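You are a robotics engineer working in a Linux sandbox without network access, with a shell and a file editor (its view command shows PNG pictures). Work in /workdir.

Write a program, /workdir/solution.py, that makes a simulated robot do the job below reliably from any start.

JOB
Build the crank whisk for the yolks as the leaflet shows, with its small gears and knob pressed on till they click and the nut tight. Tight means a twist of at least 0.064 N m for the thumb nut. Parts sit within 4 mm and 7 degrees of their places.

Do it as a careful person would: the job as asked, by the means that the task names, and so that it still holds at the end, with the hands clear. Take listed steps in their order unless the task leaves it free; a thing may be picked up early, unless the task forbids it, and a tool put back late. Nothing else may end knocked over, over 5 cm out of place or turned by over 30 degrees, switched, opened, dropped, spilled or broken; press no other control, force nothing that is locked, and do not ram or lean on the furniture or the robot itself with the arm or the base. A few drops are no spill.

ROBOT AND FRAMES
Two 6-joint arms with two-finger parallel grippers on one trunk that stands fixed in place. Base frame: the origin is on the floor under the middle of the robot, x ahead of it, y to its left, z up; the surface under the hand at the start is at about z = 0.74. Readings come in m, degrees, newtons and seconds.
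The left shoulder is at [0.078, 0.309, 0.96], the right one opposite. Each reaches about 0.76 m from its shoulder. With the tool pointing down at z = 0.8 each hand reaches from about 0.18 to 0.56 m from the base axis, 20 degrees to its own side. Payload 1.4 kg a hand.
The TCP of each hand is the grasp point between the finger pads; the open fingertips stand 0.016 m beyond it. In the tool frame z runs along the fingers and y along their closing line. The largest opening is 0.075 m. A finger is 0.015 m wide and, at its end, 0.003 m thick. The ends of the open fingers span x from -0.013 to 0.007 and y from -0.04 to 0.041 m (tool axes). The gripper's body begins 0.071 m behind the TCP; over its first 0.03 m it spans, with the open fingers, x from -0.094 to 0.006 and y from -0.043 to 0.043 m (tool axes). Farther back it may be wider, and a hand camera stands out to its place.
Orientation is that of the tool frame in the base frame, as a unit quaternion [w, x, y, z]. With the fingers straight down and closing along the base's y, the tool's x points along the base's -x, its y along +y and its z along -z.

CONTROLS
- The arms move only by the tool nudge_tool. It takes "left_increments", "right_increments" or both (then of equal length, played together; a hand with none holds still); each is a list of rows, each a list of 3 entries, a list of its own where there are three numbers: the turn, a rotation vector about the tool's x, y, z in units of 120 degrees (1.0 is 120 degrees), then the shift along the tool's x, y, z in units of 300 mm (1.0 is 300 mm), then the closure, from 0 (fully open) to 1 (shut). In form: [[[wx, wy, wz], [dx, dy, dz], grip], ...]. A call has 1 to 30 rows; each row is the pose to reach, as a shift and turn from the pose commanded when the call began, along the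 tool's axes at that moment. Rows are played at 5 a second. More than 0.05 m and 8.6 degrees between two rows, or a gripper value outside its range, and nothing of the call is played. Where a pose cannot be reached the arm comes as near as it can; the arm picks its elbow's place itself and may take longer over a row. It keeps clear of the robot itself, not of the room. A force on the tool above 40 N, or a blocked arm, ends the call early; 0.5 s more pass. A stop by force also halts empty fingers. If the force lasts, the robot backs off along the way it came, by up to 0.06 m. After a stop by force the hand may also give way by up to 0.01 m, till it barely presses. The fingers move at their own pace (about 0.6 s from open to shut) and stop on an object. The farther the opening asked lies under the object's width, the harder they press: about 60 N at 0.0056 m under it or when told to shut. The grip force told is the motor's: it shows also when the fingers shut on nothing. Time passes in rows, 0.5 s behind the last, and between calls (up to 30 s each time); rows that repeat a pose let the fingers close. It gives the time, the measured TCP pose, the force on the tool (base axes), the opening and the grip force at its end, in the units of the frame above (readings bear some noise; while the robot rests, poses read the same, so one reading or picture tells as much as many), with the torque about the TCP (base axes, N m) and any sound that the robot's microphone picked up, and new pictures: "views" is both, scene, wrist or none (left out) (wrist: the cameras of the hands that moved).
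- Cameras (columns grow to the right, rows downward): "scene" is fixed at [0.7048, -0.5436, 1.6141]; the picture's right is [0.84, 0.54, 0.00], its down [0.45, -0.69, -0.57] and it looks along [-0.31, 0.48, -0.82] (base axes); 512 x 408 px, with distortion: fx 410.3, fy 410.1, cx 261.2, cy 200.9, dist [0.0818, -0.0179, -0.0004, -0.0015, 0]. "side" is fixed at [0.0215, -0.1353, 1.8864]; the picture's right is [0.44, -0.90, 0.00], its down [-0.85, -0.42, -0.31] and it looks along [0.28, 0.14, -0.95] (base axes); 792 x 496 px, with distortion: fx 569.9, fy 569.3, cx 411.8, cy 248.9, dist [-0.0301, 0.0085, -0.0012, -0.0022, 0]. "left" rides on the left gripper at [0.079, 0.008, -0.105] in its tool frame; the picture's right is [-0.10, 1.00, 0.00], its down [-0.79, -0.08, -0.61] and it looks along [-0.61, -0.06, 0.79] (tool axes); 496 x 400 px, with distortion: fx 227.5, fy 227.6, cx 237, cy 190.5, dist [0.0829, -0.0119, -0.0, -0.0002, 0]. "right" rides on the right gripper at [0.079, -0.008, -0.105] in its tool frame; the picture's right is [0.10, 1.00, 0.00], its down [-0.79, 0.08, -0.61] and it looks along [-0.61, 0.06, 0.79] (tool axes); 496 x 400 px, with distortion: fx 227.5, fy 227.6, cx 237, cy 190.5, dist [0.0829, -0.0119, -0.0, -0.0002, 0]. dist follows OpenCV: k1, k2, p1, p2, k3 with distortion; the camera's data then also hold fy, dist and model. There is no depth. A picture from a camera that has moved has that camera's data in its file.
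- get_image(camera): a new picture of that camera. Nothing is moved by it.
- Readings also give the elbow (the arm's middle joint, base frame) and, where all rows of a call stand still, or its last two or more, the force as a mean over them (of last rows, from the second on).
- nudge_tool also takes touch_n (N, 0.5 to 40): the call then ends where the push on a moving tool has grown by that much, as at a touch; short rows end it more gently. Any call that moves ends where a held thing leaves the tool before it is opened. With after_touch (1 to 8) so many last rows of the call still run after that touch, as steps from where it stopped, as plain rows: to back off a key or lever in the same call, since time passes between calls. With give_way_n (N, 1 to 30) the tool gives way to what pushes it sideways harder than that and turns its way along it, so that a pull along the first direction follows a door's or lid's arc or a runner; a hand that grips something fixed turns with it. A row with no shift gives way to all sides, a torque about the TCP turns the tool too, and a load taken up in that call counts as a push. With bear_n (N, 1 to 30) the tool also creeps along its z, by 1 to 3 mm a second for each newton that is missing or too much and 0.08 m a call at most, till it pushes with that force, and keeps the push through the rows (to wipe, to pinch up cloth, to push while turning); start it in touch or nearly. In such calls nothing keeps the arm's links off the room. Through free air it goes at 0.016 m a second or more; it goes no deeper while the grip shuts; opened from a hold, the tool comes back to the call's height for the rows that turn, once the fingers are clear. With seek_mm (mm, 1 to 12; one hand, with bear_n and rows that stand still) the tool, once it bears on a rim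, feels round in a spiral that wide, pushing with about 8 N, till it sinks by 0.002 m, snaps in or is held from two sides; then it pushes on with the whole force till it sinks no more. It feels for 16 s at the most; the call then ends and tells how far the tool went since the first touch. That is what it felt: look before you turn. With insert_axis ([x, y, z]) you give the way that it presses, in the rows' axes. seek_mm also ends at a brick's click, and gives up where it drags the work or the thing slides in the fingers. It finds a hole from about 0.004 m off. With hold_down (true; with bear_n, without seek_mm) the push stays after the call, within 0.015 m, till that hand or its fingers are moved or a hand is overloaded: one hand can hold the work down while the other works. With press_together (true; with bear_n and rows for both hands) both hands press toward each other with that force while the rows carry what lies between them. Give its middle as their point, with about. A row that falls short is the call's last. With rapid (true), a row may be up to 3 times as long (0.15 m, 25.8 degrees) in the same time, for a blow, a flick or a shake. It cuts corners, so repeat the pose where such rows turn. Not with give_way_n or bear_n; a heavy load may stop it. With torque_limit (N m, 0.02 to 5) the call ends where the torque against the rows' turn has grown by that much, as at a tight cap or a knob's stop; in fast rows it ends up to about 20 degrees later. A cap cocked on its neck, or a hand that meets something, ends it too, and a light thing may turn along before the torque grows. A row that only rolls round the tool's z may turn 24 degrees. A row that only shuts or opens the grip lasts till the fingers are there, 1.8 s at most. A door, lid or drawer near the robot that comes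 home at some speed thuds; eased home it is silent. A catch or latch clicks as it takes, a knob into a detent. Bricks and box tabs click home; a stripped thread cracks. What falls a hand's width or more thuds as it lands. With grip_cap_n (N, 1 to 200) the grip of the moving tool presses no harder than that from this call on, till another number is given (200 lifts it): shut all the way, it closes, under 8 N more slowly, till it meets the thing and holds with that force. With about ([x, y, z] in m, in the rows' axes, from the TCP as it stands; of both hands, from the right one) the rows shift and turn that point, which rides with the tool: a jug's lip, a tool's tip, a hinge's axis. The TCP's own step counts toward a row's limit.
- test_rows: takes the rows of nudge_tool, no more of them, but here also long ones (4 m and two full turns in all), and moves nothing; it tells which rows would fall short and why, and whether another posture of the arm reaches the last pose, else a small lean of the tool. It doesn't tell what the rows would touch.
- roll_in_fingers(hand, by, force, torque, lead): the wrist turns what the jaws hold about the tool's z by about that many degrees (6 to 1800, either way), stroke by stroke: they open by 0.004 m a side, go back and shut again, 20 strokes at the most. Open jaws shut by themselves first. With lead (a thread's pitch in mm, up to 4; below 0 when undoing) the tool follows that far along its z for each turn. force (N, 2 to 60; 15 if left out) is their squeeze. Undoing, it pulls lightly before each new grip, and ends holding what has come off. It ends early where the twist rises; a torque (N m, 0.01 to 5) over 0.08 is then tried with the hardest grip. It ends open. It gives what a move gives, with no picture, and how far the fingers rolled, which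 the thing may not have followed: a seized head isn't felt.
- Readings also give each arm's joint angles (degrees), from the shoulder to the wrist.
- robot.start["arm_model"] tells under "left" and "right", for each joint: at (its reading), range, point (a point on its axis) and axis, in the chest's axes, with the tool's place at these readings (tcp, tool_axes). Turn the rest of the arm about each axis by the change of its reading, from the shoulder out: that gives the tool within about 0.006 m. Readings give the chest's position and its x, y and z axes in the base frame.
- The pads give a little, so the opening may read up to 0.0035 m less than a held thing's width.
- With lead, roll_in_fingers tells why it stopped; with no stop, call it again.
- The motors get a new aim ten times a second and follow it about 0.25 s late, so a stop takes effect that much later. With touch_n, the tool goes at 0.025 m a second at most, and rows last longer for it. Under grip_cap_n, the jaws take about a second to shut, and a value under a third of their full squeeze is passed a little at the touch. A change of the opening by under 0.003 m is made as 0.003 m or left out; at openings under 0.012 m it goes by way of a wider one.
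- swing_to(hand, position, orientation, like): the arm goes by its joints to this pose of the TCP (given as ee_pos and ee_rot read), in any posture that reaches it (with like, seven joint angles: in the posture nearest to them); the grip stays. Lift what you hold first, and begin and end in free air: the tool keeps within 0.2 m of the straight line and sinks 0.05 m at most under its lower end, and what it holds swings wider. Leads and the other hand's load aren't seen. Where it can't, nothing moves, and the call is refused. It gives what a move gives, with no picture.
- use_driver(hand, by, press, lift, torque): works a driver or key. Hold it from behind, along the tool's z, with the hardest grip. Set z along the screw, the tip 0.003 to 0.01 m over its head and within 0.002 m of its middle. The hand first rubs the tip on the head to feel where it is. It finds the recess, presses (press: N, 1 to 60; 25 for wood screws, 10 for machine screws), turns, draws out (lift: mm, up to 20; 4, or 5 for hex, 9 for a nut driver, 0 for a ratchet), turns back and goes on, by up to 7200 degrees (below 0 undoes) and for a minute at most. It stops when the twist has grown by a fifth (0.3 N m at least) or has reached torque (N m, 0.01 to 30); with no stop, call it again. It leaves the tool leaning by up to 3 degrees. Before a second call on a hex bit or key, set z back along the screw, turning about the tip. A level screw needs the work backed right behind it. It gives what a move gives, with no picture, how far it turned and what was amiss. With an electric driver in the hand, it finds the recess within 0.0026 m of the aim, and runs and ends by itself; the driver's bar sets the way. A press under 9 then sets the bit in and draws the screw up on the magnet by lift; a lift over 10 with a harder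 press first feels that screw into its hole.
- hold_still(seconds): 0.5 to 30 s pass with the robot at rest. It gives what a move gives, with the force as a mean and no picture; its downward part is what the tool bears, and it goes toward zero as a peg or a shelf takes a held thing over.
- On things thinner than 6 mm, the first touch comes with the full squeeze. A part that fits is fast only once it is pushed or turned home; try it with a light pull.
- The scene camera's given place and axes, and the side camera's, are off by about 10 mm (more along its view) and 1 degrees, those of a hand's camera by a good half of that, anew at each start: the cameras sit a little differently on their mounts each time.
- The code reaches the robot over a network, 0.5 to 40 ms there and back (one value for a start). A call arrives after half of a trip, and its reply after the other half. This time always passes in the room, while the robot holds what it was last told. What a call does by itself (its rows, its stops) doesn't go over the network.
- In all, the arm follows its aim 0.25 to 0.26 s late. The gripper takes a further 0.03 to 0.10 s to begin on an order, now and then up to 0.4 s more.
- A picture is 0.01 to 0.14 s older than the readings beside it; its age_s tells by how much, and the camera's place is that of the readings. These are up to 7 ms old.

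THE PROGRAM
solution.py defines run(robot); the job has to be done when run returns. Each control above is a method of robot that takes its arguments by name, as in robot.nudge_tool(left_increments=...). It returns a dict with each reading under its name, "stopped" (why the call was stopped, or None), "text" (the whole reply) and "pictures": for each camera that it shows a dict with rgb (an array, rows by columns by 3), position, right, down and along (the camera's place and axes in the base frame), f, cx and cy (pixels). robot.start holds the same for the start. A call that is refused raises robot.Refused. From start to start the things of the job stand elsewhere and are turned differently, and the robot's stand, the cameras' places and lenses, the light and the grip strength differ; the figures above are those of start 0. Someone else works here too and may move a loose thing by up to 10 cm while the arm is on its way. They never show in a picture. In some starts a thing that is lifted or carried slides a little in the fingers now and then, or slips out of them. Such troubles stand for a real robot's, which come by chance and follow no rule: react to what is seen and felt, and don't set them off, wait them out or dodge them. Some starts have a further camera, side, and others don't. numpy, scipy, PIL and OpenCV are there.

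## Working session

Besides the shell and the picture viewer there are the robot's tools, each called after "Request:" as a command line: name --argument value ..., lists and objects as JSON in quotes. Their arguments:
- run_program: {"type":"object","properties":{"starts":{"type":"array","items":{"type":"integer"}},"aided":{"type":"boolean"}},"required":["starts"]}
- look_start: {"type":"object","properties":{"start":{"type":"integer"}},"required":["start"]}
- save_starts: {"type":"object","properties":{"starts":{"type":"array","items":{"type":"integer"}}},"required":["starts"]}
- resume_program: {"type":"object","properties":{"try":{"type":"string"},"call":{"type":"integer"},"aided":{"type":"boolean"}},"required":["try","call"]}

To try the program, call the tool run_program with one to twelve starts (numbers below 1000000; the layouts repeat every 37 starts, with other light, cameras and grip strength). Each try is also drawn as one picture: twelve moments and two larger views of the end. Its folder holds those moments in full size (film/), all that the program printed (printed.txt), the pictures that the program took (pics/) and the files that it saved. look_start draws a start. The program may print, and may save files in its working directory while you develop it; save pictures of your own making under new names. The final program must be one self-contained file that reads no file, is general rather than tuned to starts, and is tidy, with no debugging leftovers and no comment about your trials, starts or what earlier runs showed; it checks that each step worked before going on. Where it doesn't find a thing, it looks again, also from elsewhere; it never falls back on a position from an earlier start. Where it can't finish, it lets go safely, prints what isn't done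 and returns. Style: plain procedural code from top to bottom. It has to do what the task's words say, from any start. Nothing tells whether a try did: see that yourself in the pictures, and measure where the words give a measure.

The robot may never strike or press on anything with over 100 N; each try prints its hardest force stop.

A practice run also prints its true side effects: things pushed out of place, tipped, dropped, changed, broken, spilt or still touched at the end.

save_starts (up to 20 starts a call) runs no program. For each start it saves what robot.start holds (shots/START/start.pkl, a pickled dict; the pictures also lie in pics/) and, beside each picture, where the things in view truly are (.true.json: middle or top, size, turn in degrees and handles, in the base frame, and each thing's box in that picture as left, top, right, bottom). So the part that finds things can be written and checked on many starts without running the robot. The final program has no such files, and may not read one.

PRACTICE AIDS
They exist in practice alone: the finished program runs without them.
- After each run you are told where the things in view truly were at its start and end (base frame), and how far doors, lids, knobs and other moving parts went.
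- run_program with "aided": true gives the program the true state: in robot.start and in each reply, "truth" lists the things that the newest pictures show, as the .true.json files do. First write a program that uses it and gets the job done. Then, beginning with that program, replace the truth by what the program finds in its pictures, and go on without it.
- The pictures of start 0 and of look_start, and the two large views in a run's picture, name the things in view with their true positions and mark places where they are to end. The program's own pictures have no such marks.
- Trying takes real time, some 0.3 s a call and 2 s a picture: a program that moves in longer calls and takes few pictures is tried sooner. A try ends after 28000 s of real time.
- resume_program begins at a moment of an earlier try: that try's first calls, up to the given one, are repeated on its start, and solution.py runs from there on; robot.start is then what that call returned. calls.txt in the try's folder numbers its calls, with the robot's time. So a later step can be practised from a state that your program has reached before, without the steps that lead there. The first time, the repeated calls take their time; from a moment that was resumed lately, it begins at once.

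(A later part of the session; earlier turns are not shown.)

```bash
cd /workdir && cat src/i_carry.py
```

```text
def forget(thing):
    WORLD["things"][:] = [other for other in WORLD["things"] if other is not thing]


def seek(kind, around=None):
    """Search the table and the whisk for a missing part: first near a place, if one is given, then all over."""
    for radius, least in ((0.17, 0.75), (2, 0.7), (2, 0.2))[around is None:]:
        cells = table_cells(0.03)
        if radius < 1:
            cells = cells[np.linalg.norm((cells - around)[:, :2], axis=1) < radius]
        if kind in missing_kinds() and len(cells) and WORLD["sweeps"] < 12:
            WORLD["sweeps"] += 0.25 if radius < 1 else 1
            find_parts(sweep(cells), cells.min(0)[:2] - 0.03, cells.max(0)[:2] + 0.03, least, 7)
            note("seek", radius, missing_kinds(), WORLD["fits"])  #dev
            if kind in missing_kinds() and built("bowl") and (radius > 1 or np.linalg.norm((deck()[0] - around)[:2]) < radius):
                search_whisk(kind)


def inspect(thing):
    """Fit a loose part anew in close pictures, and return these. If it is not there, it is sought instead."""
    kind, spot = thing["kind"], spot_of(thing["kind"], thing["pose"])
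    views, covers = close_views(thing), covers_near(spot, thing)
    fits = [polish(kind, thing["pose"], views, covers)]
    if fits[0][0] < 1.3 or len(rests_of(kind)) > 1:
        fits.append(locate(kind, views, spot, 0.03 if thing.get("unsettled") else 0.008, rests_of(kind), covers))
    score, pose = max(fits, key=lambda fit: fit[0])
    thing.update(pose=pose, trust=score, unsettled=False, seen=WORLD["reply"]["time_s"])
    note("inspect", kind, [round(f[0], 2) for f in fits], "trust", thing["trust"], "moved", 1000 * (spot_of(kind, pose) - spot), "tilt", angle_between(pose[:3, 2], UP))  #dev
    snap("inspect " + kind, views, [(kind, pose)])  #dev
    if score < max(0.75 - 0.08 * doubts_of(kind, pose), 0.55):
        WORLD["doubted"].append((kind, spot))
        forget(thing)
        seek(kind, spot)
        return None
    return views


def loose_parts():
    held = [id(arm["held"]) for arm in ARMS.values()]
    return [thing for thing in WORLD["things"] if thing["kind"] in KINDS and "level" not in thing and id(thing) not in held]


def recheck(point, reach, but=None, age=150):
    """Look again at the loose parts that may have been moved to within reach of a point, unless they were seen
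    less than some seconds ago. True if all lie as known."""
    unmoved = True
    for thing in loose_parts():
        kind, spot = thing["kind"], spot_of(thing["kind"], thing["pose"])
        distance = np.linalg.norm((skin_points(kind, thing["pose"]) - point)[:, :2], axis=1).min()
        if thing is not but and distance < reach + 0.1 and WORLD["reply"]["time_s"] >= thing.get("seen", -age) + age:
            unmoved &= inspect(thing) is not None and np.linalg.norm(spot_of(kind, thing["pose"]) - spot) < 0.008
    return unmoved


def room_for(thing, pose):
    """Whether a place meant for a thing is still as free as it was thought to be."""
    middle = spot_of(thing["kind"], pose)
    return recheck(middle, np.linalg.norm((skin_points(thing["kind"], pose) - middle)[:, :2], axis=1).max(), thing)


def go_to(hand, goal, **options):
    if not travel(hand, joints_for(hand, goal), **options):
        raise Trouble(f"the {hand} hand finds no way")


def settle(hand, goal, tolerance=0.0006, free=True):
    """Bring the tool exactly to a pose."""
    for _ in range(4):
        if move(hand, goal, free=free)["stopped"]:
            raise Trouble(f"the {hand} hand was stopped: {WORLD['reply']['stopped']}")
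        if np.linalg.norm((tool(hand) - goal)[:3, 3]) < tolerance:
            break


def lower(hand, goal, heights, speed=0.006):
    """Go down to a pose by way of some heights over it. False if something holds the tool up."""
    WORLD["place"] = goal[:3, 3]
    for height in heights:
        for extra in (0, 0.002, 0.005):
            if move(hand, shifted(goal, UP * (height - extra)), speed, free=height > 0.005 and not extra)["stopped"]:
                raise Trouble(f"the {hand} hand was stopped: {WORLD['reply']['stopped']}")
            over = tool(hand)[2, 3] - goal[2, 3] - height
            if not 0.0025 < over < 0.01:
                break
        if over > 0.0025:
            note("held up at", height, 1000 * (tool(hand) - goal)[:3, 3])  #dev
            return False
    return True


def lift(hand, height):
    """Go straight up as far as the arm allows, by height at the most."""
    poses = shifted(np.tile(tool(hand), (8, 1, 1)), np.arange(1, 9)[:, None] * UP * height / 8)
    count = np.cumprod(joint_margin(joints_for(hand, poses)) > 0.5).sum()
    return move(hand, poses[max(count, 1) - 1], 0.01)


def let_go(hand):
    """Open the fingers a little and leave what they held where it is."""
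    arm = ARMS[hand]
    thing = arm["held"]
    thing["pose"] = tool(hand) @ arm["hold"]
    unloaded = arm["aim"] - load_lead(hand, arm["q"])
    play_rows(hand, [unloaded] * 5, [arm["grip"]] * 2 + [grip_for(opening(thing["kind"]))] * 3)
    arm["held"] = None


def still_held(hand):
    arm = ARMS[hand]
    width = HANDLING[arm["held"]["kind"]]["width"] / 1000
    return min(0.4 * width - 0.0012, width - 0.006) < arm["gap"] < width + 0.005 and arm["gap"] >= width - 0.0048


def pick(hand, thing, grasp, views):
    """Take a thing with a grasp, after a last look from above it, and lift it."""
    arm, kind = ARMS[hand], thing["kind"]
    hover = HOVER + 0.05 * (on_deck(spot_of(kind, thing["pose"])) and not built("lid"))
    set_grip(hand, grip_for(opening(kind)))
    go_to(hand, shifted(thing["pose"] @ grasp, UP * hover), rest=2)
    pose, last, covers = thing["pose"], look_past(hand), covers_near(thing["pose"][:3, 3], thing)
    note("in sight", in_sight(thing, last))  #dev
    if in_sight(thing, last) > 0.5:
        pose = fit_pose(SHAPES[kind], pose, [last] + views, [1, 1, 0.3, 1, 1, 1], covers, (3, 2, 1.5))
        pose = apparent_pose(SHAPES[kind], pose, last, 2.0, 0.3, covers)
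        note("hover", kind, shown(kind, pose, [last], covers), 1000 * (pose - thing["pose"])[:3, 3])  #dev
        snap("hover " + kind, [last], [(kind, pose)])  #dev
        if shown(kind, pose, [last], covers) < 0.55:
            raise Trouble(f"the {kind} is no longer where it was")
    thing["unsettled"], goal = True, pose @ grasp
    if not lower(hand, goal, (0.025, 0.008)):
        raise Trouble(f"something is in the way to the {kind}")
    settle(hand, shifted(goal, UP * 0.008), 0.001)
    if not lower(hand, goal, (0,), 0.004):
        raise Trouble(f"the fingers do not get round the {kind}")
    if np.linalg.norm((tool(hand) - goal)[:3, 3] + 0.0005 * UP) > 0.001:
        settle(hand, shifted(goal, -0.0005 * UP), 0.001, False)
    if np.linalg.norm((tool(hand) - goal)[:3, 3]) > 0.004:
        raise Trouble(f"something pushes the fingers off the {kind}")
    shut_on(hand, HANDLING[kind]["width"] / 1000)
    if np.linalg.norm((tool(hand) - goal)[:3, 3]) > 0.008:
        set_grip(hand, grip_for(opening(kind)))
        raise Trouble(f"the fingers have met something other than the {kind}")
    hold = inverse(tool(hand)) @ pose
    centred = (inverse(grasp) - hold)[1, 3]
    arm.update(held=thing, hold=shifted(hold, (0, centred, 0)))
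    note("gripped", kind, "gap", 1000 * arm["gap"], WORLD["reply"][hand + "_finger_force"], "off", 1000 * (tool(hand) - goal)[:3, 3])  #dev
    if not still_held(hand) or lift(hand, hover)["stopped"] or not still_held(hand):
        raise Trouble(f"the {kind} is not in the fingers")


def carry_goal(hand, pose, rise):
    """The cost and the pose of the best way for the tool to lower what it holds into a pose."""
    arm = ARMS[hand]
    kind, hold, spins = arm["held"]["kind"], arm["hold"], np.zeros(1)
    if HANDLING[kind]["round"]:
        hold, spins = hold @ frame(yaw_turn(heading(hold[1, :2]) - 90)), np.arange(0, 360, 5)
    goals = levelled(kind, pose) @ frame(turn(np.radians(spins)[:, None] * UP)) @ inverse(hold)
    costs = with_leeway(pose_costs(hand, goals, opening(kind), rise, obstacles()), 1) + 4 * goals[:, 2, 1] ** 2
    if np.isinf(costs).all():
        q = rough_joints(hand, goals)
        rooms = [joint_margin(q), joint_margin(rough_joints(hand, shifted(goals, UP * rise))) + 1,
                 500 * body_room(hand, q) + 1, 500 * ball_room(*arm_balls(hand, q), obstacles(), 0.01),
                 1000 * hand_room(goals, hand_balls(arm["gap"]), obstacles()) + 2]
        costs = 100 + goals[:, 2, 2] - np.minimum(rooms, 3).min(0) - 0.1 * np.minimum(rooms, 6).sum(0)
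    return costs.min(), goals[costs.argmin()]


def put(hand, pose):
    """Set what a hand holds down in a pose."""
    thing, goal = ARMS[hand]["held"], carry_goal(hand, pose, HOVER)[1]
    go_to(hand, shifted(goal, UP * HOVER))
    if lower(hand, goal, (0.02, 0.006)):
        lower(hand, goal, (-0.001,), 0.003)
    note("put", thing["kind"], 1000 * (tool(hand) - goal)[:3, 3], "gap", 1000 * ARMS[hand]["gap"])  #dev
    let_go(hand)
    if 1 < angle_between(pose[:3, 2], UP) < (70 if thing["kind"] == "crank" else 44):
        thing["pose"] = set_down(thing["kind"], yaw_turn(heading(pose[:2, 0])), spot_of(thing["kind"], thing["pose"]))
    lift(hand, HOVER + 0.02)


def put_aside(hand):
    """Set what a hand holds down in any free place: at rest if it can be, else so that it has little way to tip over."""
    thing, options = ARMS[hand]["held"], []
    kind, thing["pose"] = thing["kind"], tool(hand) @ ARMS[hand]["hold"]
    for rest, releases in resting_places(hand, hand, thing, 4, 0.12):
        spot = spot_of(kind, rest)
        releases += [(extra + 3, shifted(pose, UP * 0.005)) for extra, pose in releases]
        releases += [(tilt / 3, set_down(kind, rest[:3, :3] @ turn([0, -np.radians(tilt), 0]), spot))
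                     for tilt in (15, 30, 45, 60)]
        releases.append((25, set_down(kind, thing["pose"][:3, :3], spot)))
        risk = 0 if on_table(spot, 0.12) else 8
        options += [(extra + risk + carry_goal(hand, pose, HOVER)[0], pose) for extra, pose in releases]
    if not options:
        raise Trouble(f"there is no free place for the {kind}")
    note("aside", sorted(round(o[0], 1) for o in options)[:3])  #dev
    put(hand, min(options, key=lambda option: option[0])[1])


def put_here(hand):
    """Lower what a hand holds till something bears it, and let it go."""
    arm = ARMS[hand]
    drop = place(tool(hand) @ arm["hold"], SKINS[arm["held"]["kind"]])[:, 2].min() - TABLE
    lower(hand, shifted(tool(hand), -UP * drop), np.arange(0, drop, 0.005)[::-1])
    let_go(hand)
    lift(hand, HOVER)


def loose(kind):
    """The best known loose part of a kind; it is sought if there is none."""
    for _ in range(2):
        things = [thing for thing in loose_parts() if thing["kind"] == kind]
        if things:
            return max(things, key=lambda thing: thing["trust"] + thing.get("shifts", 0)
                       + 5 * on_deck(spot_of(kind, thing["pose"])))
        seek(kind)
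    raise Trouble(f"no {kind} is to be seen")


def wire_grasp(beater):
    """The cost, the hand and the grasp of the best way to pinch one of a lying beater's upper wires."""
    leans = np.array([(180 * flip, pitch, roll) for flip in (0, 1)
                      for pitch in range(-40, 41, 10) for roll in range(-30, 31, 10)])
    inward = frame(turn([0, -np.pi / 2, 0]), (0.0187, 0, 0.039)) \
        @ frame(Rotation.from_euler("ZYX", leans, degrees=True).as_matrix())
    grasps = np.concatenate([frame(yaw_turn(30 + 60 * k)) @ inward @ frame(p=(0.001, 0, -0.0093)) for k in range(6)])
    poses = beater["pose"] @ grasps
    awkward = np.tile(((leans[:, 1:] / (40, 25)) ** 2).sum(1), 6) + 50 * (poses[:, 2, 2] > -0.6)
    costs = {hand: pose_costs(hand, poses, opening("beater"), 2 * HOVER, obstacles(beater)) + awkward for hand in SIDE}
    return min((costs[hand].min(), hand, grasps[costs[hand].argmin()]) for hand in SIDE)


def fish_out(beater, views):
    """Take a beater whose shank is hemmed in by a wire instead and lay it down elsewhere, or first one that stands in
    the way in the bowl. False if there is no need or no way."""
    in_bowl = on_deck(spot_of("beater", beater["pose"]))
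    if taking_cost(beater, WORLD["things"]) < (8 if in_bowl else 15):
        return False
    cost, hand, grasp = wire_grasp(beater)
    note("fish", hand, cost)  #dev
    if cost > 12 and in_bowl and built("beater"):
        beater = built("beater")[0]
        views = close_views(beater)
        hand, grasp, _ = plan_grasp(beater, next(resting_places(hand, hand, beater, 1))[0])
        del beater["level"]
    elif cost > 25:
        return False
    pick(hand, beater, grasp, views)
    put_aside(hand)
    return True


def fetch(kind, seat):
    """Take a part so that it can be brought to its seat, by way of handier places if need be. Returns the hand."""
    for _ in range(8):
        thing = loose(kind)
        WORLD["place"] = spot_of(kind, thing["pose"])
        views = inspect(thing)
        if views and not (kind == "beater" and fish_out(thing, views)):
            hand, grasp, release = plan_grasp(thing, seat)
            if release is None:
                pick(hand, thing, grasp, views)
                return hand
            if room_for(thing, release):
                pick(hand, thing, grasp, views)
                put(hand, release)
                thing["shifts"] = thing.get("shifts", 0) + 1
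    raise Trouble(f"the {kind} cannot be taken the right way round")
```

```bash
cd /workdir && cat src/f_find.py
```

```text
MAP_STEP = 0.002
TABLE_WIDTH = 1.22
WHOLE_AREA = (0.1, -0.75), (0.95, 0.95)


def bare_colour(view):
    """The colour of the greyish ground in a picture, as logarithms, or None if too little of it shows."""
    grid = shift_grid(0.5, 0.01, [TABLE]) + view["camera"][:3, 3] * (1, 1, 0)
    pixels = project(view, grid[on_table(grid)])
    colour = np.log(sample(view["rgb"], pixels[sample(view["clear"], pixels) > 0.99]) + 8.0)
    tint = colour - colour.mean(-1, keepdims=True)
    bare = (np.abs(tint).max(-1) < 0.2) & (np.abs(tint[:, 1]) < 0.06) & (colour.mean(-1) > np.log(60))
    return np.median(colour[bare], 0) if bare.sum() > 150 else None


def table_colour(view):
    """The table's colour in a picture: its camera's usual one, as light as it is there."""
    if "white" not in view:
        usual, seen = ARMS[view["hand"]]["white"], bare_colour(view)
        view["white"] = usual if seen is None else usual + (seen - usual).mean()
    return view["white"]


def shades(view, pixels):
    """Redness, blueness and lightness at pixels, all against the table's."""
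    c = np.log(sample(view["rgb"], pixels) + 8.0) - table_colour(view)
    return np.stack([c[..., 0] - c[..., 1], c[..., 2] - c[..., 1], c.mean(-1)], -1)


def unexplained(view):
    """1 where a picture shows neither the gripper nor a known thing, the boards' tops aside."""
    mask = cv2.erode(view["clear"], np.ones((7, 7)))
    for thing in WORLD["things"]:
        for solid in HULLS[thing["kind"]][thing["kind"] in BOARDS:]:
            points = place(thing["pose"], surface([solid], 0.012))
            points = points[(points - view["camera"][:3, 3]) @ view["camera"][:3, 2] > 0.03]
            if len(points):
                outline = cv2.convexHull(np.clip(project(view, points), -3000, 3000).astype(np.int32))
                cv2.polylines(cv2.fillConvexPoly(mask, outline, 0), [outline], True, 0, 6)
    return mask


def table_map(views, low, high, rise=0.0):
    """Pictures blended at some height over the ground: the cells' places, their shades, and how much the
    pictures differ there in fine detail, as they do where something stands out."""
    xs, ys = (np.arange(a, b, MAP_STEP) for a, b in zip(low, high))
    grid = np.stack(np.broadcast_arrays(xs[:, None], ys[None], 0.0), -1)
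    grid[..., 2] = level_at(grid) + rise
    total, weights = np.zeros(grid.shape[:2] + (5,)), np.full(grid.shape[:2], 1e-6)
    for view in views:
        d = grid - view["camera"][:3, 3]
        length = np.linalg.norm(d, axis=-1)
        near = (length < 0.55) & (d @ view["camera"][:3, 2] > 0.5 * length)
        if near.any():
            pixels = project(view, grid[near])
            weight = (sample(unexplained(view), pixels) > 0.99) * (d[near][:, 2] / length[near] ** 3) ** 2
            grey = np.log(view["rgb"].mean(-1).astype(np.float32) + 20)
            fine = np.clip(sample(cv2.GaussianBlur(grey, (0, 0), 0.7) - cv2.GaussianBlur(grey, (0, 0), 2), pixels) / 0.06, -1, 1)
            total[near] += np.c_[shades(view, pixels), fine, fine ** 2] * weight[:, None]
            weights[near] += weight
    total = (total / weights[..., None]).astype(np.float32)
    return dict(grid=grid, shades=total[..., :3], relief=total[..., 4] - total[..., 3] ** 2, seen=weights > 1)


def likeness(chart, shade, tolerance):
    return np.exp(-(((chart["shades"] - shade) * (1, 1, 0.4)) ** 2).sum(-1) / tolerance ** 2).astype(np.float32) * chart["seen"]


def on_table(points, margin=0.0):
    front, right, left = WORLD["table"]
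    x, y = points[..., 0], points[..., 1]
    return (x > front + margin) & (y > right + margin) & (y < left - margin)


def find_table(chart):
    """The table's front edge and its two sides; the wall stands at the left one."""
    x, y = chart["grid"][:, 0, 0], chart["grid"][0, :, 1]
    grey = (np.abs(chart["shades"][..., :2]).max(-1) < 0.09) & (chart["shades"][..., 2] > -0.4) & chart["seen"]
    front = x[np.argmax(gaussian_filter1d(grey[:, (y > -0.3) & (y < 0.5)].mean(1), 1) > 0.45)]
    band = (x > front + 0.02) & (x < front + 0.35)
    share = (grey[band].sum(0) + 1) / (chart["seen"][band].sum(0) + 4)
    right = y[np.convolve(share, np.ones(round(TABLE_WIDTH / MAP_STEP)), "valid").argmax()]
    WORLD["table"] = front, right, right + TABLE_WIDTH


def best_place(chart, merit, weights, yaws, allowed=1.0):
    """The allowed place and the turn at which a pattern of weights gathers most of a map."""
    axis = np.arange(-115, 116) * MAP_STEP
    offsets = np.stack(np.broadcast_arrays(axis[:, None], axis[None]), -1)
    best = (-np.inf,)
    for yaw in yaws:
        pattern = weights(*np.moveaxis(offsets @ yaw_turn(yaw)[:2, :2], -1, 0)).astype(np.float32)
        gain = cv2.filter2D(merit, -1, pattern / np.abs(pattern).sum(), borderType=cv2.BORDER_CONSTANT) * allowed
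        best = max(best, (gain.max(), yaw, gain.argmax()))
    return best[0], frame(yaw_turn(best[1]), np.r_[chart["grid"].reshape(-1, 3)[best[2], :2], TABLE])


def views_of(views, point, count=5, farthest=0.45):
    """The nearest pictures that show a point."""
    around = point + shift_grid(0.015, 0.015)
    ranked = []
    for k, view in enumerate(views):
        d = point - view["camera"][:3, 3]
        share = sample(view["clear"], project(view, around)).mean()
        if share > 0.5 and 0.5 * np.linalg.norm(d) < d @ view["camera"][:3, 2] and np.linalg.norm(d) < farthest:
            ranked.append((np.linalg.norm(d) / share, k))
    return [views[k] for _, k in sorted(ranked)[:count]]


def find_furniture(chart, views):
    """The two boards, the wooden one with its pegs toward the robot, and the leaflet behind them."""
    table = on_table(chart["grid"])
    for kind, shade in zip(BOARDS, ((-0.2, -0.12, -0.04), (0.24, -0.13, -0.33))):
        half = SHAPES[kind][0]["outline"].max(0)
        share, pose = best_place(chart, likeness(chart, shade, 0.15) * table,
                                 lambda u, v: (np.abs(u) < half[0]) & (np.abs(v) < half[1]), range(-180, 0, 2))
        if share > 0.15:
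            pose = fit_pose(SHAPES[kind], pose, views_of(views, pose[:3, 3], 8), [8, 8, 0.01, 0.01, 0.01, 3],
                            reaches=(8, 5, 3, 2))
            WORLD["things"].append(dict(kind=kind, pose=pose))
    share, pose = best_place(chart, likeness(chart, (0.07, -0.18, 0.05), 0.13) * table,
                             lambda u, v: (np.abs(u) < 0.21) * (np.abs(v) < 0.025) * np.sign(v),
                             np.arange(-115, -64, 1.5), on_table(chart["grid"], 0.35))
    if share > 0.05:
        WORLD["things"].append(dict(kind="leaflet", pose=pose @ frame(turn([np.radians(72), 0, 0]))))


def find_room(views):
    """The table and what furniture is on it."""
    WORLD.update(things=[], table=(0.3, -0.35, 0.55))
    for hand in SIDE:
        colours = [bare_colour(view) for view in views if view["hand"] == hand]
        ARMS[hand]["white"] = np.median([colour for colour in colours if colour is not None], 0)
    chart = table_map(views, *WHOLE_AREA, 0.01)
    find_table(chart)
    find_furniture(chart, views)


def level_at(points, inset=0.0):
    """The height of the table or of a board under points."""
    levels = np.full(points.shape[:-1], TABLE)
    for thing in WORLD["things"]:
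        if thing["kind"] in BOARDS:
            flat = place(inverse(thing["pose"]), points)[..., :2]
            levels[(np.abs(flat) < SHAPES[thing["kind"]][0]["outline"].max(0) - inset).all(-1)] = TABLE + 0.01
    return levels


def deck():
    """The middle and the radius of what a part would come to lie on if it fell into or onto the whisk."""
    for kind, height, radius in (("cover", 0.0194, 0.067), ("lid", 0.015, 0.068), ("bowl", 0.0055, 0.056)):
        for thing in built(kind):
            return place(thing["pose"], height * UP), radius
    return np.zeros(3), 0.0


def on_deck(points):
    middle, radius = deck()
    return (np.linalg.norm((points - middle)[..., :2], axis=-1) < radius) & (points[..., 2] > middle[2] - 0.03)


def ground_at(points, inset=0.0):
    """The height of the whisk's deck, the table or a board under points; far lower beyond the table's edge."""
    return np.where(on_deck(points), deck()[0][2], level_at(points, inset) - 0.1 * ~on_table(points, inset))


def spot_of(kind, pose):
    return place(pose, np.array(KINDS[kind]["spot"]) / 1000)


def set_down(kind, R, spot, highest=np.inf):
    """The pose of a part so turned, with its middle over spot, that just touches what is under it up to some height."""
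    pose = frame(R, spot - R @ KINDS[kind]["spot"] / 1000)
    points = place(pose, SKINS[kind][::3])
    return shifted(pose, UP * (np.minimum(ground_at(points, 0.002), highest) - points[:, 2]).max())


def rests_of(kind):
    """The tilts at which a part may lie; the crank is taken to lie flat as long as nothing has been missed."""
    return [0] if kind == "crank" and not WORLD["sweeps"] else KINDS[kind]["rests"]


def rest_turns(kind, tilt):
    """The ways in which a part lies at some tilt, but for its heading."""
    if kind == "crank" and tilt == 90:
        return [turn([0, 0.13, 0]) @ turn([side * np.pi / 2, 0, 0]) for side in (-1, 1)]
    return [turn([0, np.radians(-tilt if kind == "crank" else tilt), 0])]


def spins(kind):
    return [yaw_turn(spin) for spin in np.arange(0, KINDS[kind]["repeat"] - 0.1, KINDS[kind]["yaw_step"])]


def covers_near(point, but=None):
    """The shapes that may hide something at a point."""
    return [(SHAPES[t["kind"]], t["pose"]) for t in WORLD["things"] if t is not but and t["kind"] != "leaflet"
            and np.linalg.norm(t["pose"][:2, 3] - point[:2]) < (0.25 if t["kind"] in BOARDS else 0.13)]


def polish(kind, pose, views, covers):
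    """Fit a loose part closely, given that it lies on something. Returns the trust in its pose, and that pose."""
    solids = SHAPES[kind]
    pose = free = fit_pose(solids, pose, views, [3, 3, 3, 6, 6, 6], covers)
    points = place(pose, SKINS[kind])
    propped = on_deck(spot_of(kind, pose))
    even = not propped and np.ptp(level_at(points)) == 0 and (on_table(points) | (points[:, 2] > TABLE - 0.006)).all()
    tilt = angle_between(pose[:3, 2], UP)
    lean = min((rest - tilt for rest in KINDS[kind]["rests"]), key=abs)
    lying = abs(lean) < (14 if even else 3)
    R = turn(unit(np.cross(UP, pose[:3, 2]) + 1e-9) * np.radians(lean * lying)) @ pose[:3, :3]
    spot = spot_of(kind, pose)
    rise = spot_of(kind, set_down(kind, R, spot))[2] - spot[2]
    sight = unit(views[0]["camera"][:3, 3] - spot)
    if even or abs(rise) > 0.002:
        pose = set_down(kind, R, spot + sight * rise / max(sight[2], 0.5))
    sway = (0.1 if abs(R[2, 2]) > 0.99 else 2) if lying else 4
    pose = fit_pose(solids, pose, views, [3, 3, 0.1 if even else 0.7, sway, sway, 6], covers, (3, 2, 1.5))
    fits = (trust(kind, pose, views, covers), pose), ((0.95 if propped else 0.7) * trust(kind, free, views, covers), free)
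    return max(fits, key=lambda fit: fit[0])


def locate(kind, views, spot, reach, rests, covers):
    """The best pose of a part whose middle is within reach of spot. Returns the trust in it, and that pose."""
    solids, best = SHAPES[kind], (-1.0, None)
    around = spot + shift_grid(np.ptp(SKINS[kind], axis=0).max() / 2 + reach, 0.005)
    overhung = kind == "beater" and not on_table(around).all()
    uneven = np.ptp(level_at(around)) > 0 or overhung or on_deck(spot)
    highest = deck()[0][2] if on_deck(spot) else TABLE if uneven else np.inf
    lean = (4 if kind in ("bowl", "lid", "cover") else 11) if uneven else 2
    for tilt in rests + [rests[0] + 20] * overhung:
        tipped = rest_turns(kind, tilt)
        turns = [yaw_turn(yaw) @ R for R in tipped for yaw in range(0, 360, 8 if kind in ("beater", "crank") else 20)]
        poses = [set_down(kind, R, spot, highest) for R in (turns if tilt % 180 else tipped[0] @ spins(kind))]
        ranked = search_pose(solids, poses, views[:4], shift_grid(reach, 0.0025, (0, 0.005, 0.01) if uneven else (0,)), 1.5)
        for _, pose in ranked[:3 + 2 * uneven]:
            for _ in range(1 + uneven):
                pose = hunt_pose(solids, pose, views, [2, 2, 2 if uneven else 0.5, lean, lean, 4], covers, spot_of(kind, pose))
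                if KINDS[kind]["repeat"] < 360:
                    pose = search_pose(solids, pose @ frame(spins(kind)), views, shift_grid(0.001, 0.001), 0.0)[0][1]
            best = max(best, polish(kind, pose, views, covers), key=lambda entry: entry[0])
    return best


def patches(chart, kind):
    """Places in a map that look like a kind of part, likeliest first."""
    spec, grid = KINDS[kind], chart["grid"]
    if kind == "cover":
        radii = np.hypot(*np.mgrid[-9:10, -9:10]) * MAP_STEP
        ring, hole = (cv2.filter2D(chart["shades"][..., 2], -1, mask / mask.sum())
                      for mask in ((radii > 0.012) & (radii < 0.017), radii < 0.009))
        merit = np.clip(np.minimum(ring + 0.1, ring - hole), 0, 1) * 2
    elif spec["shade"]:
        merit = likeness(chart, spec["shade"], 0.13 + 0.19 * np.linalg.norm(spec["shade"][:2]))
    else:
        steps = cv2.morphologyEx(grid[..., 2], cv2.MORPH_GRADIENT, np.ones((4, 4))) > 0
        merit = 3 * chart["relief"] * np.where(steps, 0.25, 1)
    small, blur = spec["size"] == 6, spec["size"] / 1000 / MAP_STEP
    merit = merit * on_table(grid, 0.004 if small else 0.008)
    merit = cv2.GaussianBlur(merit, (0, 0), blur) - small * cv2.GaussianBlur(merit, (0, 0), 3 * blur)
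    peaks = (merit == cv2.dilate(merit, np.ones((17, 17)))) & (merit > 0.1)
    return grid[peaks][np.argsort(-merit[peaks])]


def shade_of(kind, pose, views):
    """The middle shade of a part's outer faces in pictures."""
    solids = [solid for solid in SHAPES[kind] if not solid["clear"]]
    points = place(pose, surface(solids, 0.004))
    seen = []
    for view in views:
        pixels = project(view, points)
        seen.append(shades(view, pixels)[sample(view["clear"], pixels) > 0.99])
    return np.median(np.concatenate(seen + [np.zeros((1, 3))]), 0)


def overlap(a, b):
    """The share of one thing's surface that lies at or in another."""
    near = cKDTree(place(b["pose"], SKINS[b["kind"]])).query(place(a["pose"], SKINS[a["kind"]][::3]), distance_upper_bound=0.004)
    return np.isfinite(near[0]).mean()


def missing_kinds():
    known = [thing["kind"] for thing in WORLD["things"]]
    return [kind for kind, spec in KINDS.items() for _ in range(spec["count"] - known.count(kind))]


def admit(fit, least):
    """Add a find to the known things if it is missing, well borne out, and lies in no other part."""
    parts = [thing for thing in WORLD["things"] if thing["kind"] in KINDS]
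    if fit["kind"] not in missing_kinds() or fit["trust"] < least or any(overlap(fit, part) > 0.3 for part in parts):
        return False
    WORLD["things"].append(fit)
    return True


def shown(kind, pose, views, covers=()):
    """How well pictures show a part's edges: about 1 or more where it truly is."""
    return support(SHAPES[kind], pose, views, covers) / KINDS[kind]["support"]


def trust(kind, pose, views, covers):
    """How far the edges and the colour in pictures bear a part out: about 1 or more where it truly is.
    Any long straight edge bears out much of a beater, but does so as well where that is slid along its axis."""
    edges = shown(kind, pose, views, covers)
    if kind == "beater":
        wires = [support(SHAPES[kind][1:], shifted(pose, pose[:3, 2] * slide), views, covers) for slide in (0, -0.009, 0.009)]
        return min(1.15 * edges, (wires[0] - 0.8 * np.mean(wires[1:])) / 0.155)
    usual = KINDS[kind]["shade"] or (0, 0, 0)
    off = np.linalg.norm((shade_of(kind, pose, views) - usual) * (1, 1, 0.3 * bool(KINDS[kind]["shade"])))
    return edges / (1 + (off / (0.3 + 0.55 * np.linalg.norm(usual[:2]))) ** 4)


def doubts_of(kind, pose):
    """How often a part was thought to be about here and then did not show."""
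    return sum(k == kind and np.linalg.norm(at - spot_of(kind, pose)) < 0.02 for k, at in WORLD["doubted"])


def find_parts(views, low, high, least, tries):
    """Look in an area for the parts that are missing, and add what is found with some least trust to the known things."""
    WORLD["fits"] = {}  #dev
    for kinds in [[kind] for kind in KINDS if KINDS[kind]["shade"]] + [[kind for kind in KINDS if not KINDS[kind]["shade"]]]:
        count, fits = sum(map(missing_kinds().count, kinds)), []
        if not count:
            continue
        chart = table_map(views, low, high, {"cover": 0.033, "beater": 0.0}.get(kinds[0], 0.008))
        for spot in patches(chart, kinds[0])[:2 * count + tries]:
            near = [dict(view, fields={}) for view in views_of(views, spot)]
            for kind in kinds:
                if kind in missing_kinds() and len(near) > 1:
                    reach = 0.01 if KINDS[kind]["size"] < 7 else 0.025 if KINDS[kind]["shade"] else 0.033
                    score, pose = locate(kind, near, spot, reach, rests_of(kind), covers_near(spot))
                    fits.append(dict(kind=kind, pose=pose, trust=(score > 0.5) * score * 0.8 ** doubts_of(kind, pose)))
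                    if admit(fits[-1], 1.0):
                        break
        WORLD["fits"][kinds[0]] = [(f["kind"][0]+'%.2f'%(f["trust"])) for f in fits]  #dev
        for fit in sorted(fits, key=lambda entry: -entry["trust"]):
            admit(fit, least)
```

```bash
cd /workdir && cat src/g_look.py src/d_parts.py; cat t100.py
```

```text
# Postures of the left arm, high over the table, that tell the errors of its joints apart.
SURVEY = np.radians([[49, 12, 14, -31, -39, 71], [40, 28, -13, -20, -27, 62], [32, 25, -16, -26, -1, 50],
                     [30, 23, 10, -18, 27, -53], [19, 48, -28, -23, 34, -72], [23, 38, -34, -18, 6, -79],
                     [-9, -30, 39, -30, -11, -89], [-48, 39, -22, -31, 35, -60], [-35, 44, -38, -14, -1, -66],
                     [-30, 38, -16, -19, 31, -76], [-25, 41, -20, -16, 30, -65], [-6, 32, -27, -26, 0, 11],
                     [-17, 17, 10, -21, -31, 74], [-48, 14, 6, -18, 7, 89]])


def view_postures(hand, points, near, far):
    """Random postures in which a hand's camera sees one of the points past its fingers, and the camera's poses."""
    random, count = WORLD["random"], len(points)
    wrist = np.radians(random.uniform((-15, -85, -65, -105), (15, 35, 65, 105), (count, 4)))
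    wrist[:, 0] += np.radians(heading((points - shoulder(hand)).T))
    R = Rotation.from_euler("ZYX", wrist[:, :3]).as_matrix() @ turn(wrist[:, 3:] * UP) @ DOWN
    sight = unit(random.uniform((-0.65, -0.4, 1), (-0.17, 0.4, 1), (count, 3))) * random.uniform(near, far, (count, 1))
    q = rough_joints(hand, frame(R, points - np.einsum("nij,nj->ni", R, sight + camera_mount(hand)[:3, 3])))
    q = q[joint_margin(q) > 5]
    return q, true_tool(hand, q) @ camera_mount(hand, ARMS[hand]["errors"])


def in_picture(hand, cameras, points, gap):
    """For each pose of a hand's camera, which points lie in its picture clear of the fingers and the robot's stand."""
    view, eyes = ARMS[hand]["view"], cameras[:, None, :3, 3]
    own = (points - eyes) @ cameras[:, :3, :3]
    over = (eyes[..., 0] > 0.175) | (np.cross((0.175, 0, 0.86) - eyes, points - eyes)[..., 1] < 0)
    return over * sample(clear_area(dict(view, gap=gap), 8), project(dict(lens=view["lens"], camera=np.eye(4)), own))


def placed_balls(hand, q):
    """Centres and radii of the balls that fill an arm in a posture."""
    balls = hand_balls(ARMS[hand]["gap"])
    centres, radii = arm_balls(hand, q)
    return np.r_[place(true_tool(hand, q), balls[:, :3]), centres], np.r_[balls[:, 3], radii]


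def look_past(hand, farthest=1.0):
    """A picture in which what the other arm hides, up to some distance, is left out."""
    view = look(hand)
    centres, radii = placed_balls(OTHER[hand], ARMS[OTHER[hand]]["q"])
    depths = (centres - view["camera"][:3, 3]) @ view["camera"][:3, 2]
    near = (depths > 0.03) & (np.linalg.norm(centres - view["camera"][:3, 3], axis=1) < farthest)
    sizes = 1.5 + 1.2 * view["lens"]["f"] * radii[near] / depths[near]
    for spot, size in zip(np.round(8 * project(view, centres[near])), np.round(8 * sizes)):
        cv2.circle(view["clear"], (int(spot[0]), int(spot[1])), int(size), 0, -1, shift=3)
    return view


def open_sight(eyes, points, centres, radii):
    """The share of some points that balls do not hide, for each of some eyes."""
    sight = points - eyes[:, None]
    lengths = np.linalg.norm(sight, axis=-1, keepdims=True)
    along = (sight / lengths) @ np.swapaxes(centres - eyes[:, None], 1, 2)
    aside = ((centres - eyes[:, None]) ** 2).sum(-1)[:, None] - along ** 2
    return 1 - ((aside < (1.2 * radii) ** 2) & (along > 0) & (along < lengths)).any(-1).mean(-1)


def viewpoints(hands, points, distance, slope, unlike, subject, beside):
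    """The best few hands and postures for seeing some points from about some distance."""
    middle, options = (points.min(0) + points.max(0)) / 2, []
    others = obstacles(subject).data
    others = others[(np.linalg.norm(others - middle, axis=1) < distance) & (others[:, 2] > points[:, 2].min() + 0.01)]
    others = others[::max(1, len(others) // 300)]
    for hand in hands:
        q, cameras = view_postures(hand, np.tile(middle, (2500, 1)), distance, 1.7 * distance)
        sight = middle - cameras[:, :3, 3]
        length = np.linalg.norm(sight, axis=1)
        merit = distance / length / (1 + ((np.degrees(np.arcsin(-sight[:, 2] / length)) - slope) / 25) ** 2)
        merit *= in_picture(hand, cameras, points, ARMS[hand]["gap"]).mean(1) ** 3
        merit /= 1 + 0.4 * np.linalg.norm((q - ARMS[hand]["q"]) * JOINT_REACH, axis=1)
        if unlike is not None:
            merit *= 0.15 + np.cross(unit(sight * (1, 1, 0)), unit((middle - unlike[:3, 3]) * (1, 1, 0)))[:, 2] ** 2
        for other in beside:
            merit *= np.interp(arms_apart(hand, q, other), (0.015, 0.016, 0.06), (0, 0.7, 1))
        best = np.argsort(-merit)[:min(250, np.count_nonzero(merit))]
        best = best[posture_room(hand, q[best], other=False) > 0.015][:60]
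        centres, radii = placed_balls(OTHER[hand], beside[0]) if len(beside) else (np.zeros((0, 3)), np.zeros(0))
        shares = open_sight(cameras[best, :3, 3], points, np.r_[centres, others], np.r_[radii, np.full(len(others), 0.002)])
        options += [(-merit[k] * (0.05 + share) ** 1.5, hand, k, q[k]) for k, share in zip(best, shares)]
    return [(hand, q) for _, hand, _, q in sorted(options)[:6]]


def peer(hands, points, distance, slope, unlike=None, subject=None, beside=()):
    """Bring the best placed free camera to see some points, and return its hand.

    slope is the wanted angle of the view under the level; unlike is a camera whose view this one
    should cross; beside are postures of the other arm to keep clear of.
    """
    for scale in (1, 1.3, 1.7):
        for hand, q in viewpoints(hands, points, scale * distance, slope, unlike, subject, beside):
            if travel(hand, q, make_way=not len(beside), rest=2):
                return hand
        note("  no view", scale, hands)  #dev
    raise Trouble("no camera can get a view")


def skin_points(kind, pose, count=40):
    return place(pose, SKINS[kind][np.linspace(0, len(SKINS[kind]) - 1, count).astype(int)])


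def in_sight(thing, view):
    """The share of a thing that no other known thing hides in a picture."""
    others = obstacles(thing).data
    return open_sight(view["camera"][None, :3, 3], skin_points(thing["kind"], thing["pose"]), others, 0.0015)[0]


def free_hands():
    return [hand for hand in SIDE if ARMS[hand]["held"] is None]


def close_views(thing, slope=50):
    """Two close pictures of a thing from different sides."""
    points, views = skin_points(thing["kind"], thing["pose"]), []
    distance = 0.15 + 0.45 * np.ptp(SKINS[thing["kind"]], axis=0).max()
    beside = [arm["q"] for arm in ARMS.values() if arm["held"] is not None]
    for _ in range(2):
        hand = peer(free_hands(), points, distance, slope, views[0]["camera"] if views else None, thing, beside)
        views.append(look_past(hand))
    return views


def table_cells(step):
    """Places on the table within reach and in front of the leaflet."""
    cells = shift_grid(1.2, step, [TABLE])
    reach = np.min([np.linalg.norm((cells - shoulder(hand))[:, :2], axis=1) for hand in SIDE], 0)
    keep = on_table(cells, 0.005) & (reach < 0.73)
    for thing in WORLD["things"]:
        if thing["kind"] == "leaflet":
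            own = place(inverse(thing["pose"]), cells)
            keep &= (own[:, 2] > 0) | (np.abs(own[:, 0]) > 0.21)
    return cells[keep]


def sweep(cells):
    """Pictures from above all parts that show each of some places twice."""
    WORLD["floor"] = TABLE + 0.09
    options, qualities, chosen, views = [], [], {hand: [] for hand in SIDE}, []
    for hand in free_hands():
        q, cameras = view_postures(hand, cells[WORLD["random"].integers(len(cells), size=3000)], 0.21, 0.3)
        low = np.flatnonzero(true_tool(hand, q)[:, 2, 3] > TABLE + 0.12)[:500]
        low = low[posture_room(hand, q[low], other=False) > 0.02]
        sight = cells - cameras[low, None, :3, 3]
        length = np.linalg.norm(sight, axis=-1)
        clear = in_picture(hand, cameras[low], cells + 0.01 * UP, 0.075)
        qualities += list(clear * np.minimum(0.28 / length, 1) ** 4 * (sight[..., 2] < -0.5 * length))
        options += [(hand, posture) for posture in q[low]]
    need = np.full(len(cells), 2.0)
    for _ in range(20 if options else 0):
        gains = (np.minimum(qualities, need) * need).sum(1)
        if gains.max() < min(8, 0.15 * len(cells)):
            break
        hand, q = options[gains.argmax()]
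        chosen[hand].append(q)
        need = np.maximum(need - qualities[gains.argmax()], 0)
        qualities[gains.argmax()] *= 0
    try:
        for hand, postures in chosen.items():
            while postures:
                nearest = np.linalg.norm((postures - ARMS[hand]["q"]) * JOINT_REACH, axis=1).argmin()
                if travel(hand, postures.pop(nearest), grip=0.0, rest=2):
                    views.append(look_past(hand))
    finally:
        WORLD["floor"] = TABLE
    return views


def survey():
    """Calibrate both arms on the table's grain, then find the table, the furniture and the parts."""
    views = []
    for hand in ("right", "left"):
        ARMS[hand]["errors"] = ERROR_MEAN.copy()
        swing(OTHER[hand], mirrored(OTHER[hand], PARK))
        for k, q in enumerate(SURVEY):
            swing(hand, mirrored(hand, q), grip=float(k % 2), rest=2)
            views.append(look(hand))
    swing("left", PARK, grip=0.0)
    calibrate(views)
    for hand in SIDE:
        fit_mount(hand, views)
    if calibrate(views) > 1.5:
        raise Trouble("the cameras could not be calibrated")
    for view in views:
        mount = camera_mount(view["hand"], ARMS[view["hand"]]["errors"])
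        ARMS[view["hand"]]["view"] = dict(lens=view["lens"], rgb=view["rgb"], tool=np.eye(4), camera=mount)
    find_room(views)
    cells = table_cells(0.03)
    views += sweep(cells)
    misfit = (  #dev
    calibrate(views)
    )  #dev
    find_room(views)
    keep_survey(views, misfit)  #dev
    find_parts(views, cells.min(0)[:2] - 0.03, cells.max(0)[:2] + 0.03, 0.6, 3)
    for kind in missing_kinds()[:1]:
        seek(kind)


def toothed(count, root, tip, root_width, tip_width):
    corners = ((root, -root_width), (tip, -tip_width), (tip, tip_width), (root, root_width))
    return [yaw_turn(360 * k / count)[:2, :2] @ corner for k in range(count) for corner in corners]


def block(x0, x1, y0, y1, low, high):
    return prism([(x0, y0), (x1, y0), (x1, y1), (x0, y1)], low, high)


def surface(solids, spacing=0.0025):
    """Points spread over shapes, to keep clear of."""
    points = []
    for solid in solids:
        if solid["kind"] == "wire":
            points.append(along_lines(solid["path"][:-1], solid["path"][1:], spacing)[0])
        elif solid["kind"] == "prism":
            flat = solid["outline"]
            grid = np.stack(np.meshgrid(*[np.arange(a, b, spacing) for a, b in zip(flat.min(0), flat.max(0))]), -1)
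            grid = grid.reshape(-1, 2)
            grid = grid[inside([solid], np.c_[grid, np.full(len(grid), (solid["low"] + solid["high"]) / 2)])]
            rim = along_lines(flat, np.roll(flat, -1, 0), spacing)[0]
            levels = np.linspace(solid["low"], solid["high"], 2 + int((solid["high"] - solid["low"]) / spacing))
            points += [np.c_[grid, np.full(len(grid), z)] for z in levels[[0, -1]]]
            points += [np.c_[rim, np.full(len(rim), z)] for z in levels]
        else:
            profile = solid["profile"]
            for r, z in np.r_[profile, along_lines(profile, np.roll(profile, -1, 0), spacing)[0]]:
                angle = np.arange(0, 1, 1 / np.ceil(1 + 6.3 * r / spacing)) * 2 * np.pi
                points.append(solid["at"] + np.c_[r * np.cos(angle), r * np.sin(angle), z + 0 * angle])
    return np.concatenate(points)


# Sizes are in mm, from the middle of each part's foot.
SOCKETS = [(21, -16), (-21, -16)]
POST = (0, 25)
CAGE = [(3, 19.7), (14.7, 22.4), (19.1, 32.1), (18.2, 46), (10.7, 56), (3, 65.3)]
SHAPES = {
    "bowl": [revolved([(0, 0), (61.5, 0), (62.3, 5.5), (0, 5.5)]),
             revolved([(58, 6), (69.6, 88), (67, 88), (55.3, 6)], clear=True)]
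    + [revolved([(0, 5), (8.7, 5), (8.7, 25), (5.85, 25), (2.8, 22), (2.8, 7), (0, 7)], *at) for at in SOCKETS],
    "beater": [revolved([(0, 0), (1.1, 0), (2.66, 2.1), (2.66, 97.6), (0, 97.6)])]
    + [wire([yaw_turn(30 + 60 * k) @ (r, 0, z) for r, z in CAGE], 0.9) for k in range(6)],
    "lid": [revolved([(0, 0), (65.5, 0), (65.5, 8.9), (73.4, 8.9), (74.55, 20.8), (68.5, 20.8), (68.5, 15), (0, 15)]),
            revolved([(0, 14), (4.8, 14), (4.8, 69), (2.8, 69.5), (2.5, 79), (0, 79)], *POST),
            block(-126.5, -73, -10.7, 10.7, 12, 24.5)]
    + [revolved([(0, 14.9), (3.4, 14.9), (3.4, 15.05), (0, 15.05)], *at) for at in SOCKETS],
    "small gear": [prism(toothed(12, 10.14, 13.41, 1.83, 0.96), 0, 10),
                   revolved([(0, 9.99), (7.5, 9.99), (7.5, 15), (6.4, 16), (0, 16)])],
    "drive gear": [prism(toothed(33, 32.1, 35.15, 2.0, 0.8), 0, 8.8),
                   revolved([(5.1, 8.79), (10.25, 8.79), (10.25, 36.5), (8, 36.5), (8, 52), (5.1, 52)])],
    "cover": [revolved([(0, 0), (67.5, 0), (67.5, 19.4), (0, 19.4)], clear=True),
              revolved([(11.6, 22), (17, 22), (17, 35), (11.6, 35)], *POST)],
    "crank": [revolved([(8.4, 0), (15, 0), (15, 15.8), (8.4, 15.8)]),
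              prism([(12, -7.45)] + [(57.8 + 7.45 * np.sin(a), -7.45 * np.cos(a)) for a in np.linspace(0, np.pi, 7)]
                    + [(12, 7.45)], 0, 3.3),
              revolved([(0, 1), (3.83, 1), (3.83, 17.3), (1.9, 20), (0, 20)], 58.1, 0)],
    "nut": [revolved([(3.05, 0), (13.55, 0), (13.55, 3), (12.3, 3.5), (12.3, 14.9), (3.05, 14.9)])],
    "knob": [revolved([(6.1, 0), (9.4, 0), (9.55, 15.3), (12.3, 22), (12.36, 31.7), (11, 34.4), (6.7, 38.1), (0, 38.1),
                       (0, 16), (4.3, 16), (4.3, 2)])],
    "green board": [block(-135, 135, -155, 155, 0, 10)],
    "wooden board": [block(-125, 125, -145, 145, 0, 10)]
    + [revolved([(3, 9), (11, 9), (11, 26), (3, 26)], x, -102) for x in (-50, 50)],
    "leaflet": [block(-210, 210, 0, 285, -3, 0)],
}
# Under the clear cover the lid is told by its own edges together with those of the cover and the crank's hub.
CASINGS = {"cover": [revolved(1000 * solid["profile"] + (0, 15), *1000 * solid["at"][:2], solid["clear"])
                     for solid in SHAPES["cover"]],
           "crank": [revolved(1000 * SHAPES["crank"][0]["profile"] + (0, 51.5), *POST)]}
HULLS = dict(SHAPES, **{
    "beater": [SHAPES["beater"][0], revolved([(r + 0.5, z) for r, z in CAGE])],
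    "small gear": [revolved([(0, 0), (11.5, 0), (11.5, 8), (10.5, 10), (7.5, 10), (7.5, 16), (0, 16)])],
    "cover": [revolved([(66, 0), (67.5, 0), (67.5, 19.4), (0, 19.4), (0, 18.5), (66, 18.5)]), SHAPES["cover"][1]],
    "drive gear": [revolved([(0, 0), (33.5, 0), (33.5, 9), (0, 9)]), SHAPES["drive gear"][1]],
})
SKINS = {kind: surface(solids, 0.006 if kind == "leaflet" else 0.0025) for kind, solids in HULLS.items()}
BOARDS = ("green board", "wooden board")

# count: how many there are; shade: redness, blueness and lightness against the table (None for steel);
# spot, size: the middle of its patch in a picture, and its blur; yaw_step: how finely its turn is searched;
# repeat: after how many degrees it looks the same; rests: the tilts at which it lies still, the usual one first;
# support: the share of its edges that pictures of it show at the least.
KINDS = {
    "bowl": dict(count=1, shade=(-0.57, -0.02, -0.28), spot=(0, 0, 5), size=40, yaw_step=6, repeat=360,
                 rests=[0], support=0.42),
    "lid": dict(count=1, shade=(-0.66, -0.01, -0.1), spot=(0, 0, 15), size=45, yaw_step=4, repeat=360,
                rests=[0], support=0.55),
    "drive gear": dict(count=1, shade=(0.85, -0.23, -0.48), spot=(0, 0, 12), size=18, yaw_step=3.6, repeat=360 / 33,
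                       rests=[0, 120], support=0.3),
    "small gear": dict(count=2, shade=(0.26, -1.02, -0.6), spot=(0, 0, 8), size=6, yaw_step=10, repeat=30,
                       rests=[0, 117, 180], support=0.24),
    "nut": dict(count=1, shade=(0, 0, -0.97), spot=(0, 0, 7), size=6, yaw_step=360, repeat=360,
                rests=[0, 92, 180], support=0.58),
    "knob": dict(count=1, shade=(0.25, -0.37, -0.15), spot=(0, 0, 21), size=6, yaw_step=360, repeat=360,
                 rests=[82, 0, 180], support=0.45),
    "cover": dict(count=1, shade=(0.04, -0.12, 0.15), spot=(0, 25, 34), size=2, yaw_step=5, repeat=360,
                  rests=[0], support=0.42),
    "beater": dict(count=2, shade=None, spot=(0, 0, 44), size=8, yaw_step=20, repeat=60,
                   rests=[105], support=0.4),
    "crank": dict(count=1, shade=None, spot=(12, 0, 8), size=8, yaw_step=8, repeat=360,
                  rests=[0, 90, 177], support=0.48),
}
from dev import *
import dev,re
run=sys.argv[1]
ck=[int(re.match(r'\[(\d+)',l)[1]) for l in open(f'runs/{run}/log.txt') if 'CHECKPOINT before crank' in l][0]
unck(run,ck); WORLD['sweeps']=1; dev.note=lambda *a:print('   ',*a)
t=time.time(); G,C=grasp_table('crank'); print(G.shape,time.time()-t)
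crank=[t for t in WORLD['things'] if t['kind']=='crank'][0]; spot=spot_of('crank',crank['pose']); lid=built('lid')[0]; print(spot)
for tilt in map(int,sys.argv[2].split(',')):
  for R in rest_turns('crank',tilt):
    for yaw in range(10,360,90 if tilt==90 else 60):
        crank['pose']=set_down('crank',yaw_turn(yaw)@R,spot); t=time.time()
        try:
            h,g,rel=plan_grasp(crank,lid['pose']@STEPS[7][2])
            print(tilt,yaw,h,'closing',g[:3,1],None if rel is None else (round(angle_between(rel[:3,2],UP)),round(1000*(place(rel,SKINS['crank'])[:,2].min()-TABLE))),round(time.time()-t,1))
        except Trouble as e: print(tilt,yaw,e,round(time.time()-t,1))
```

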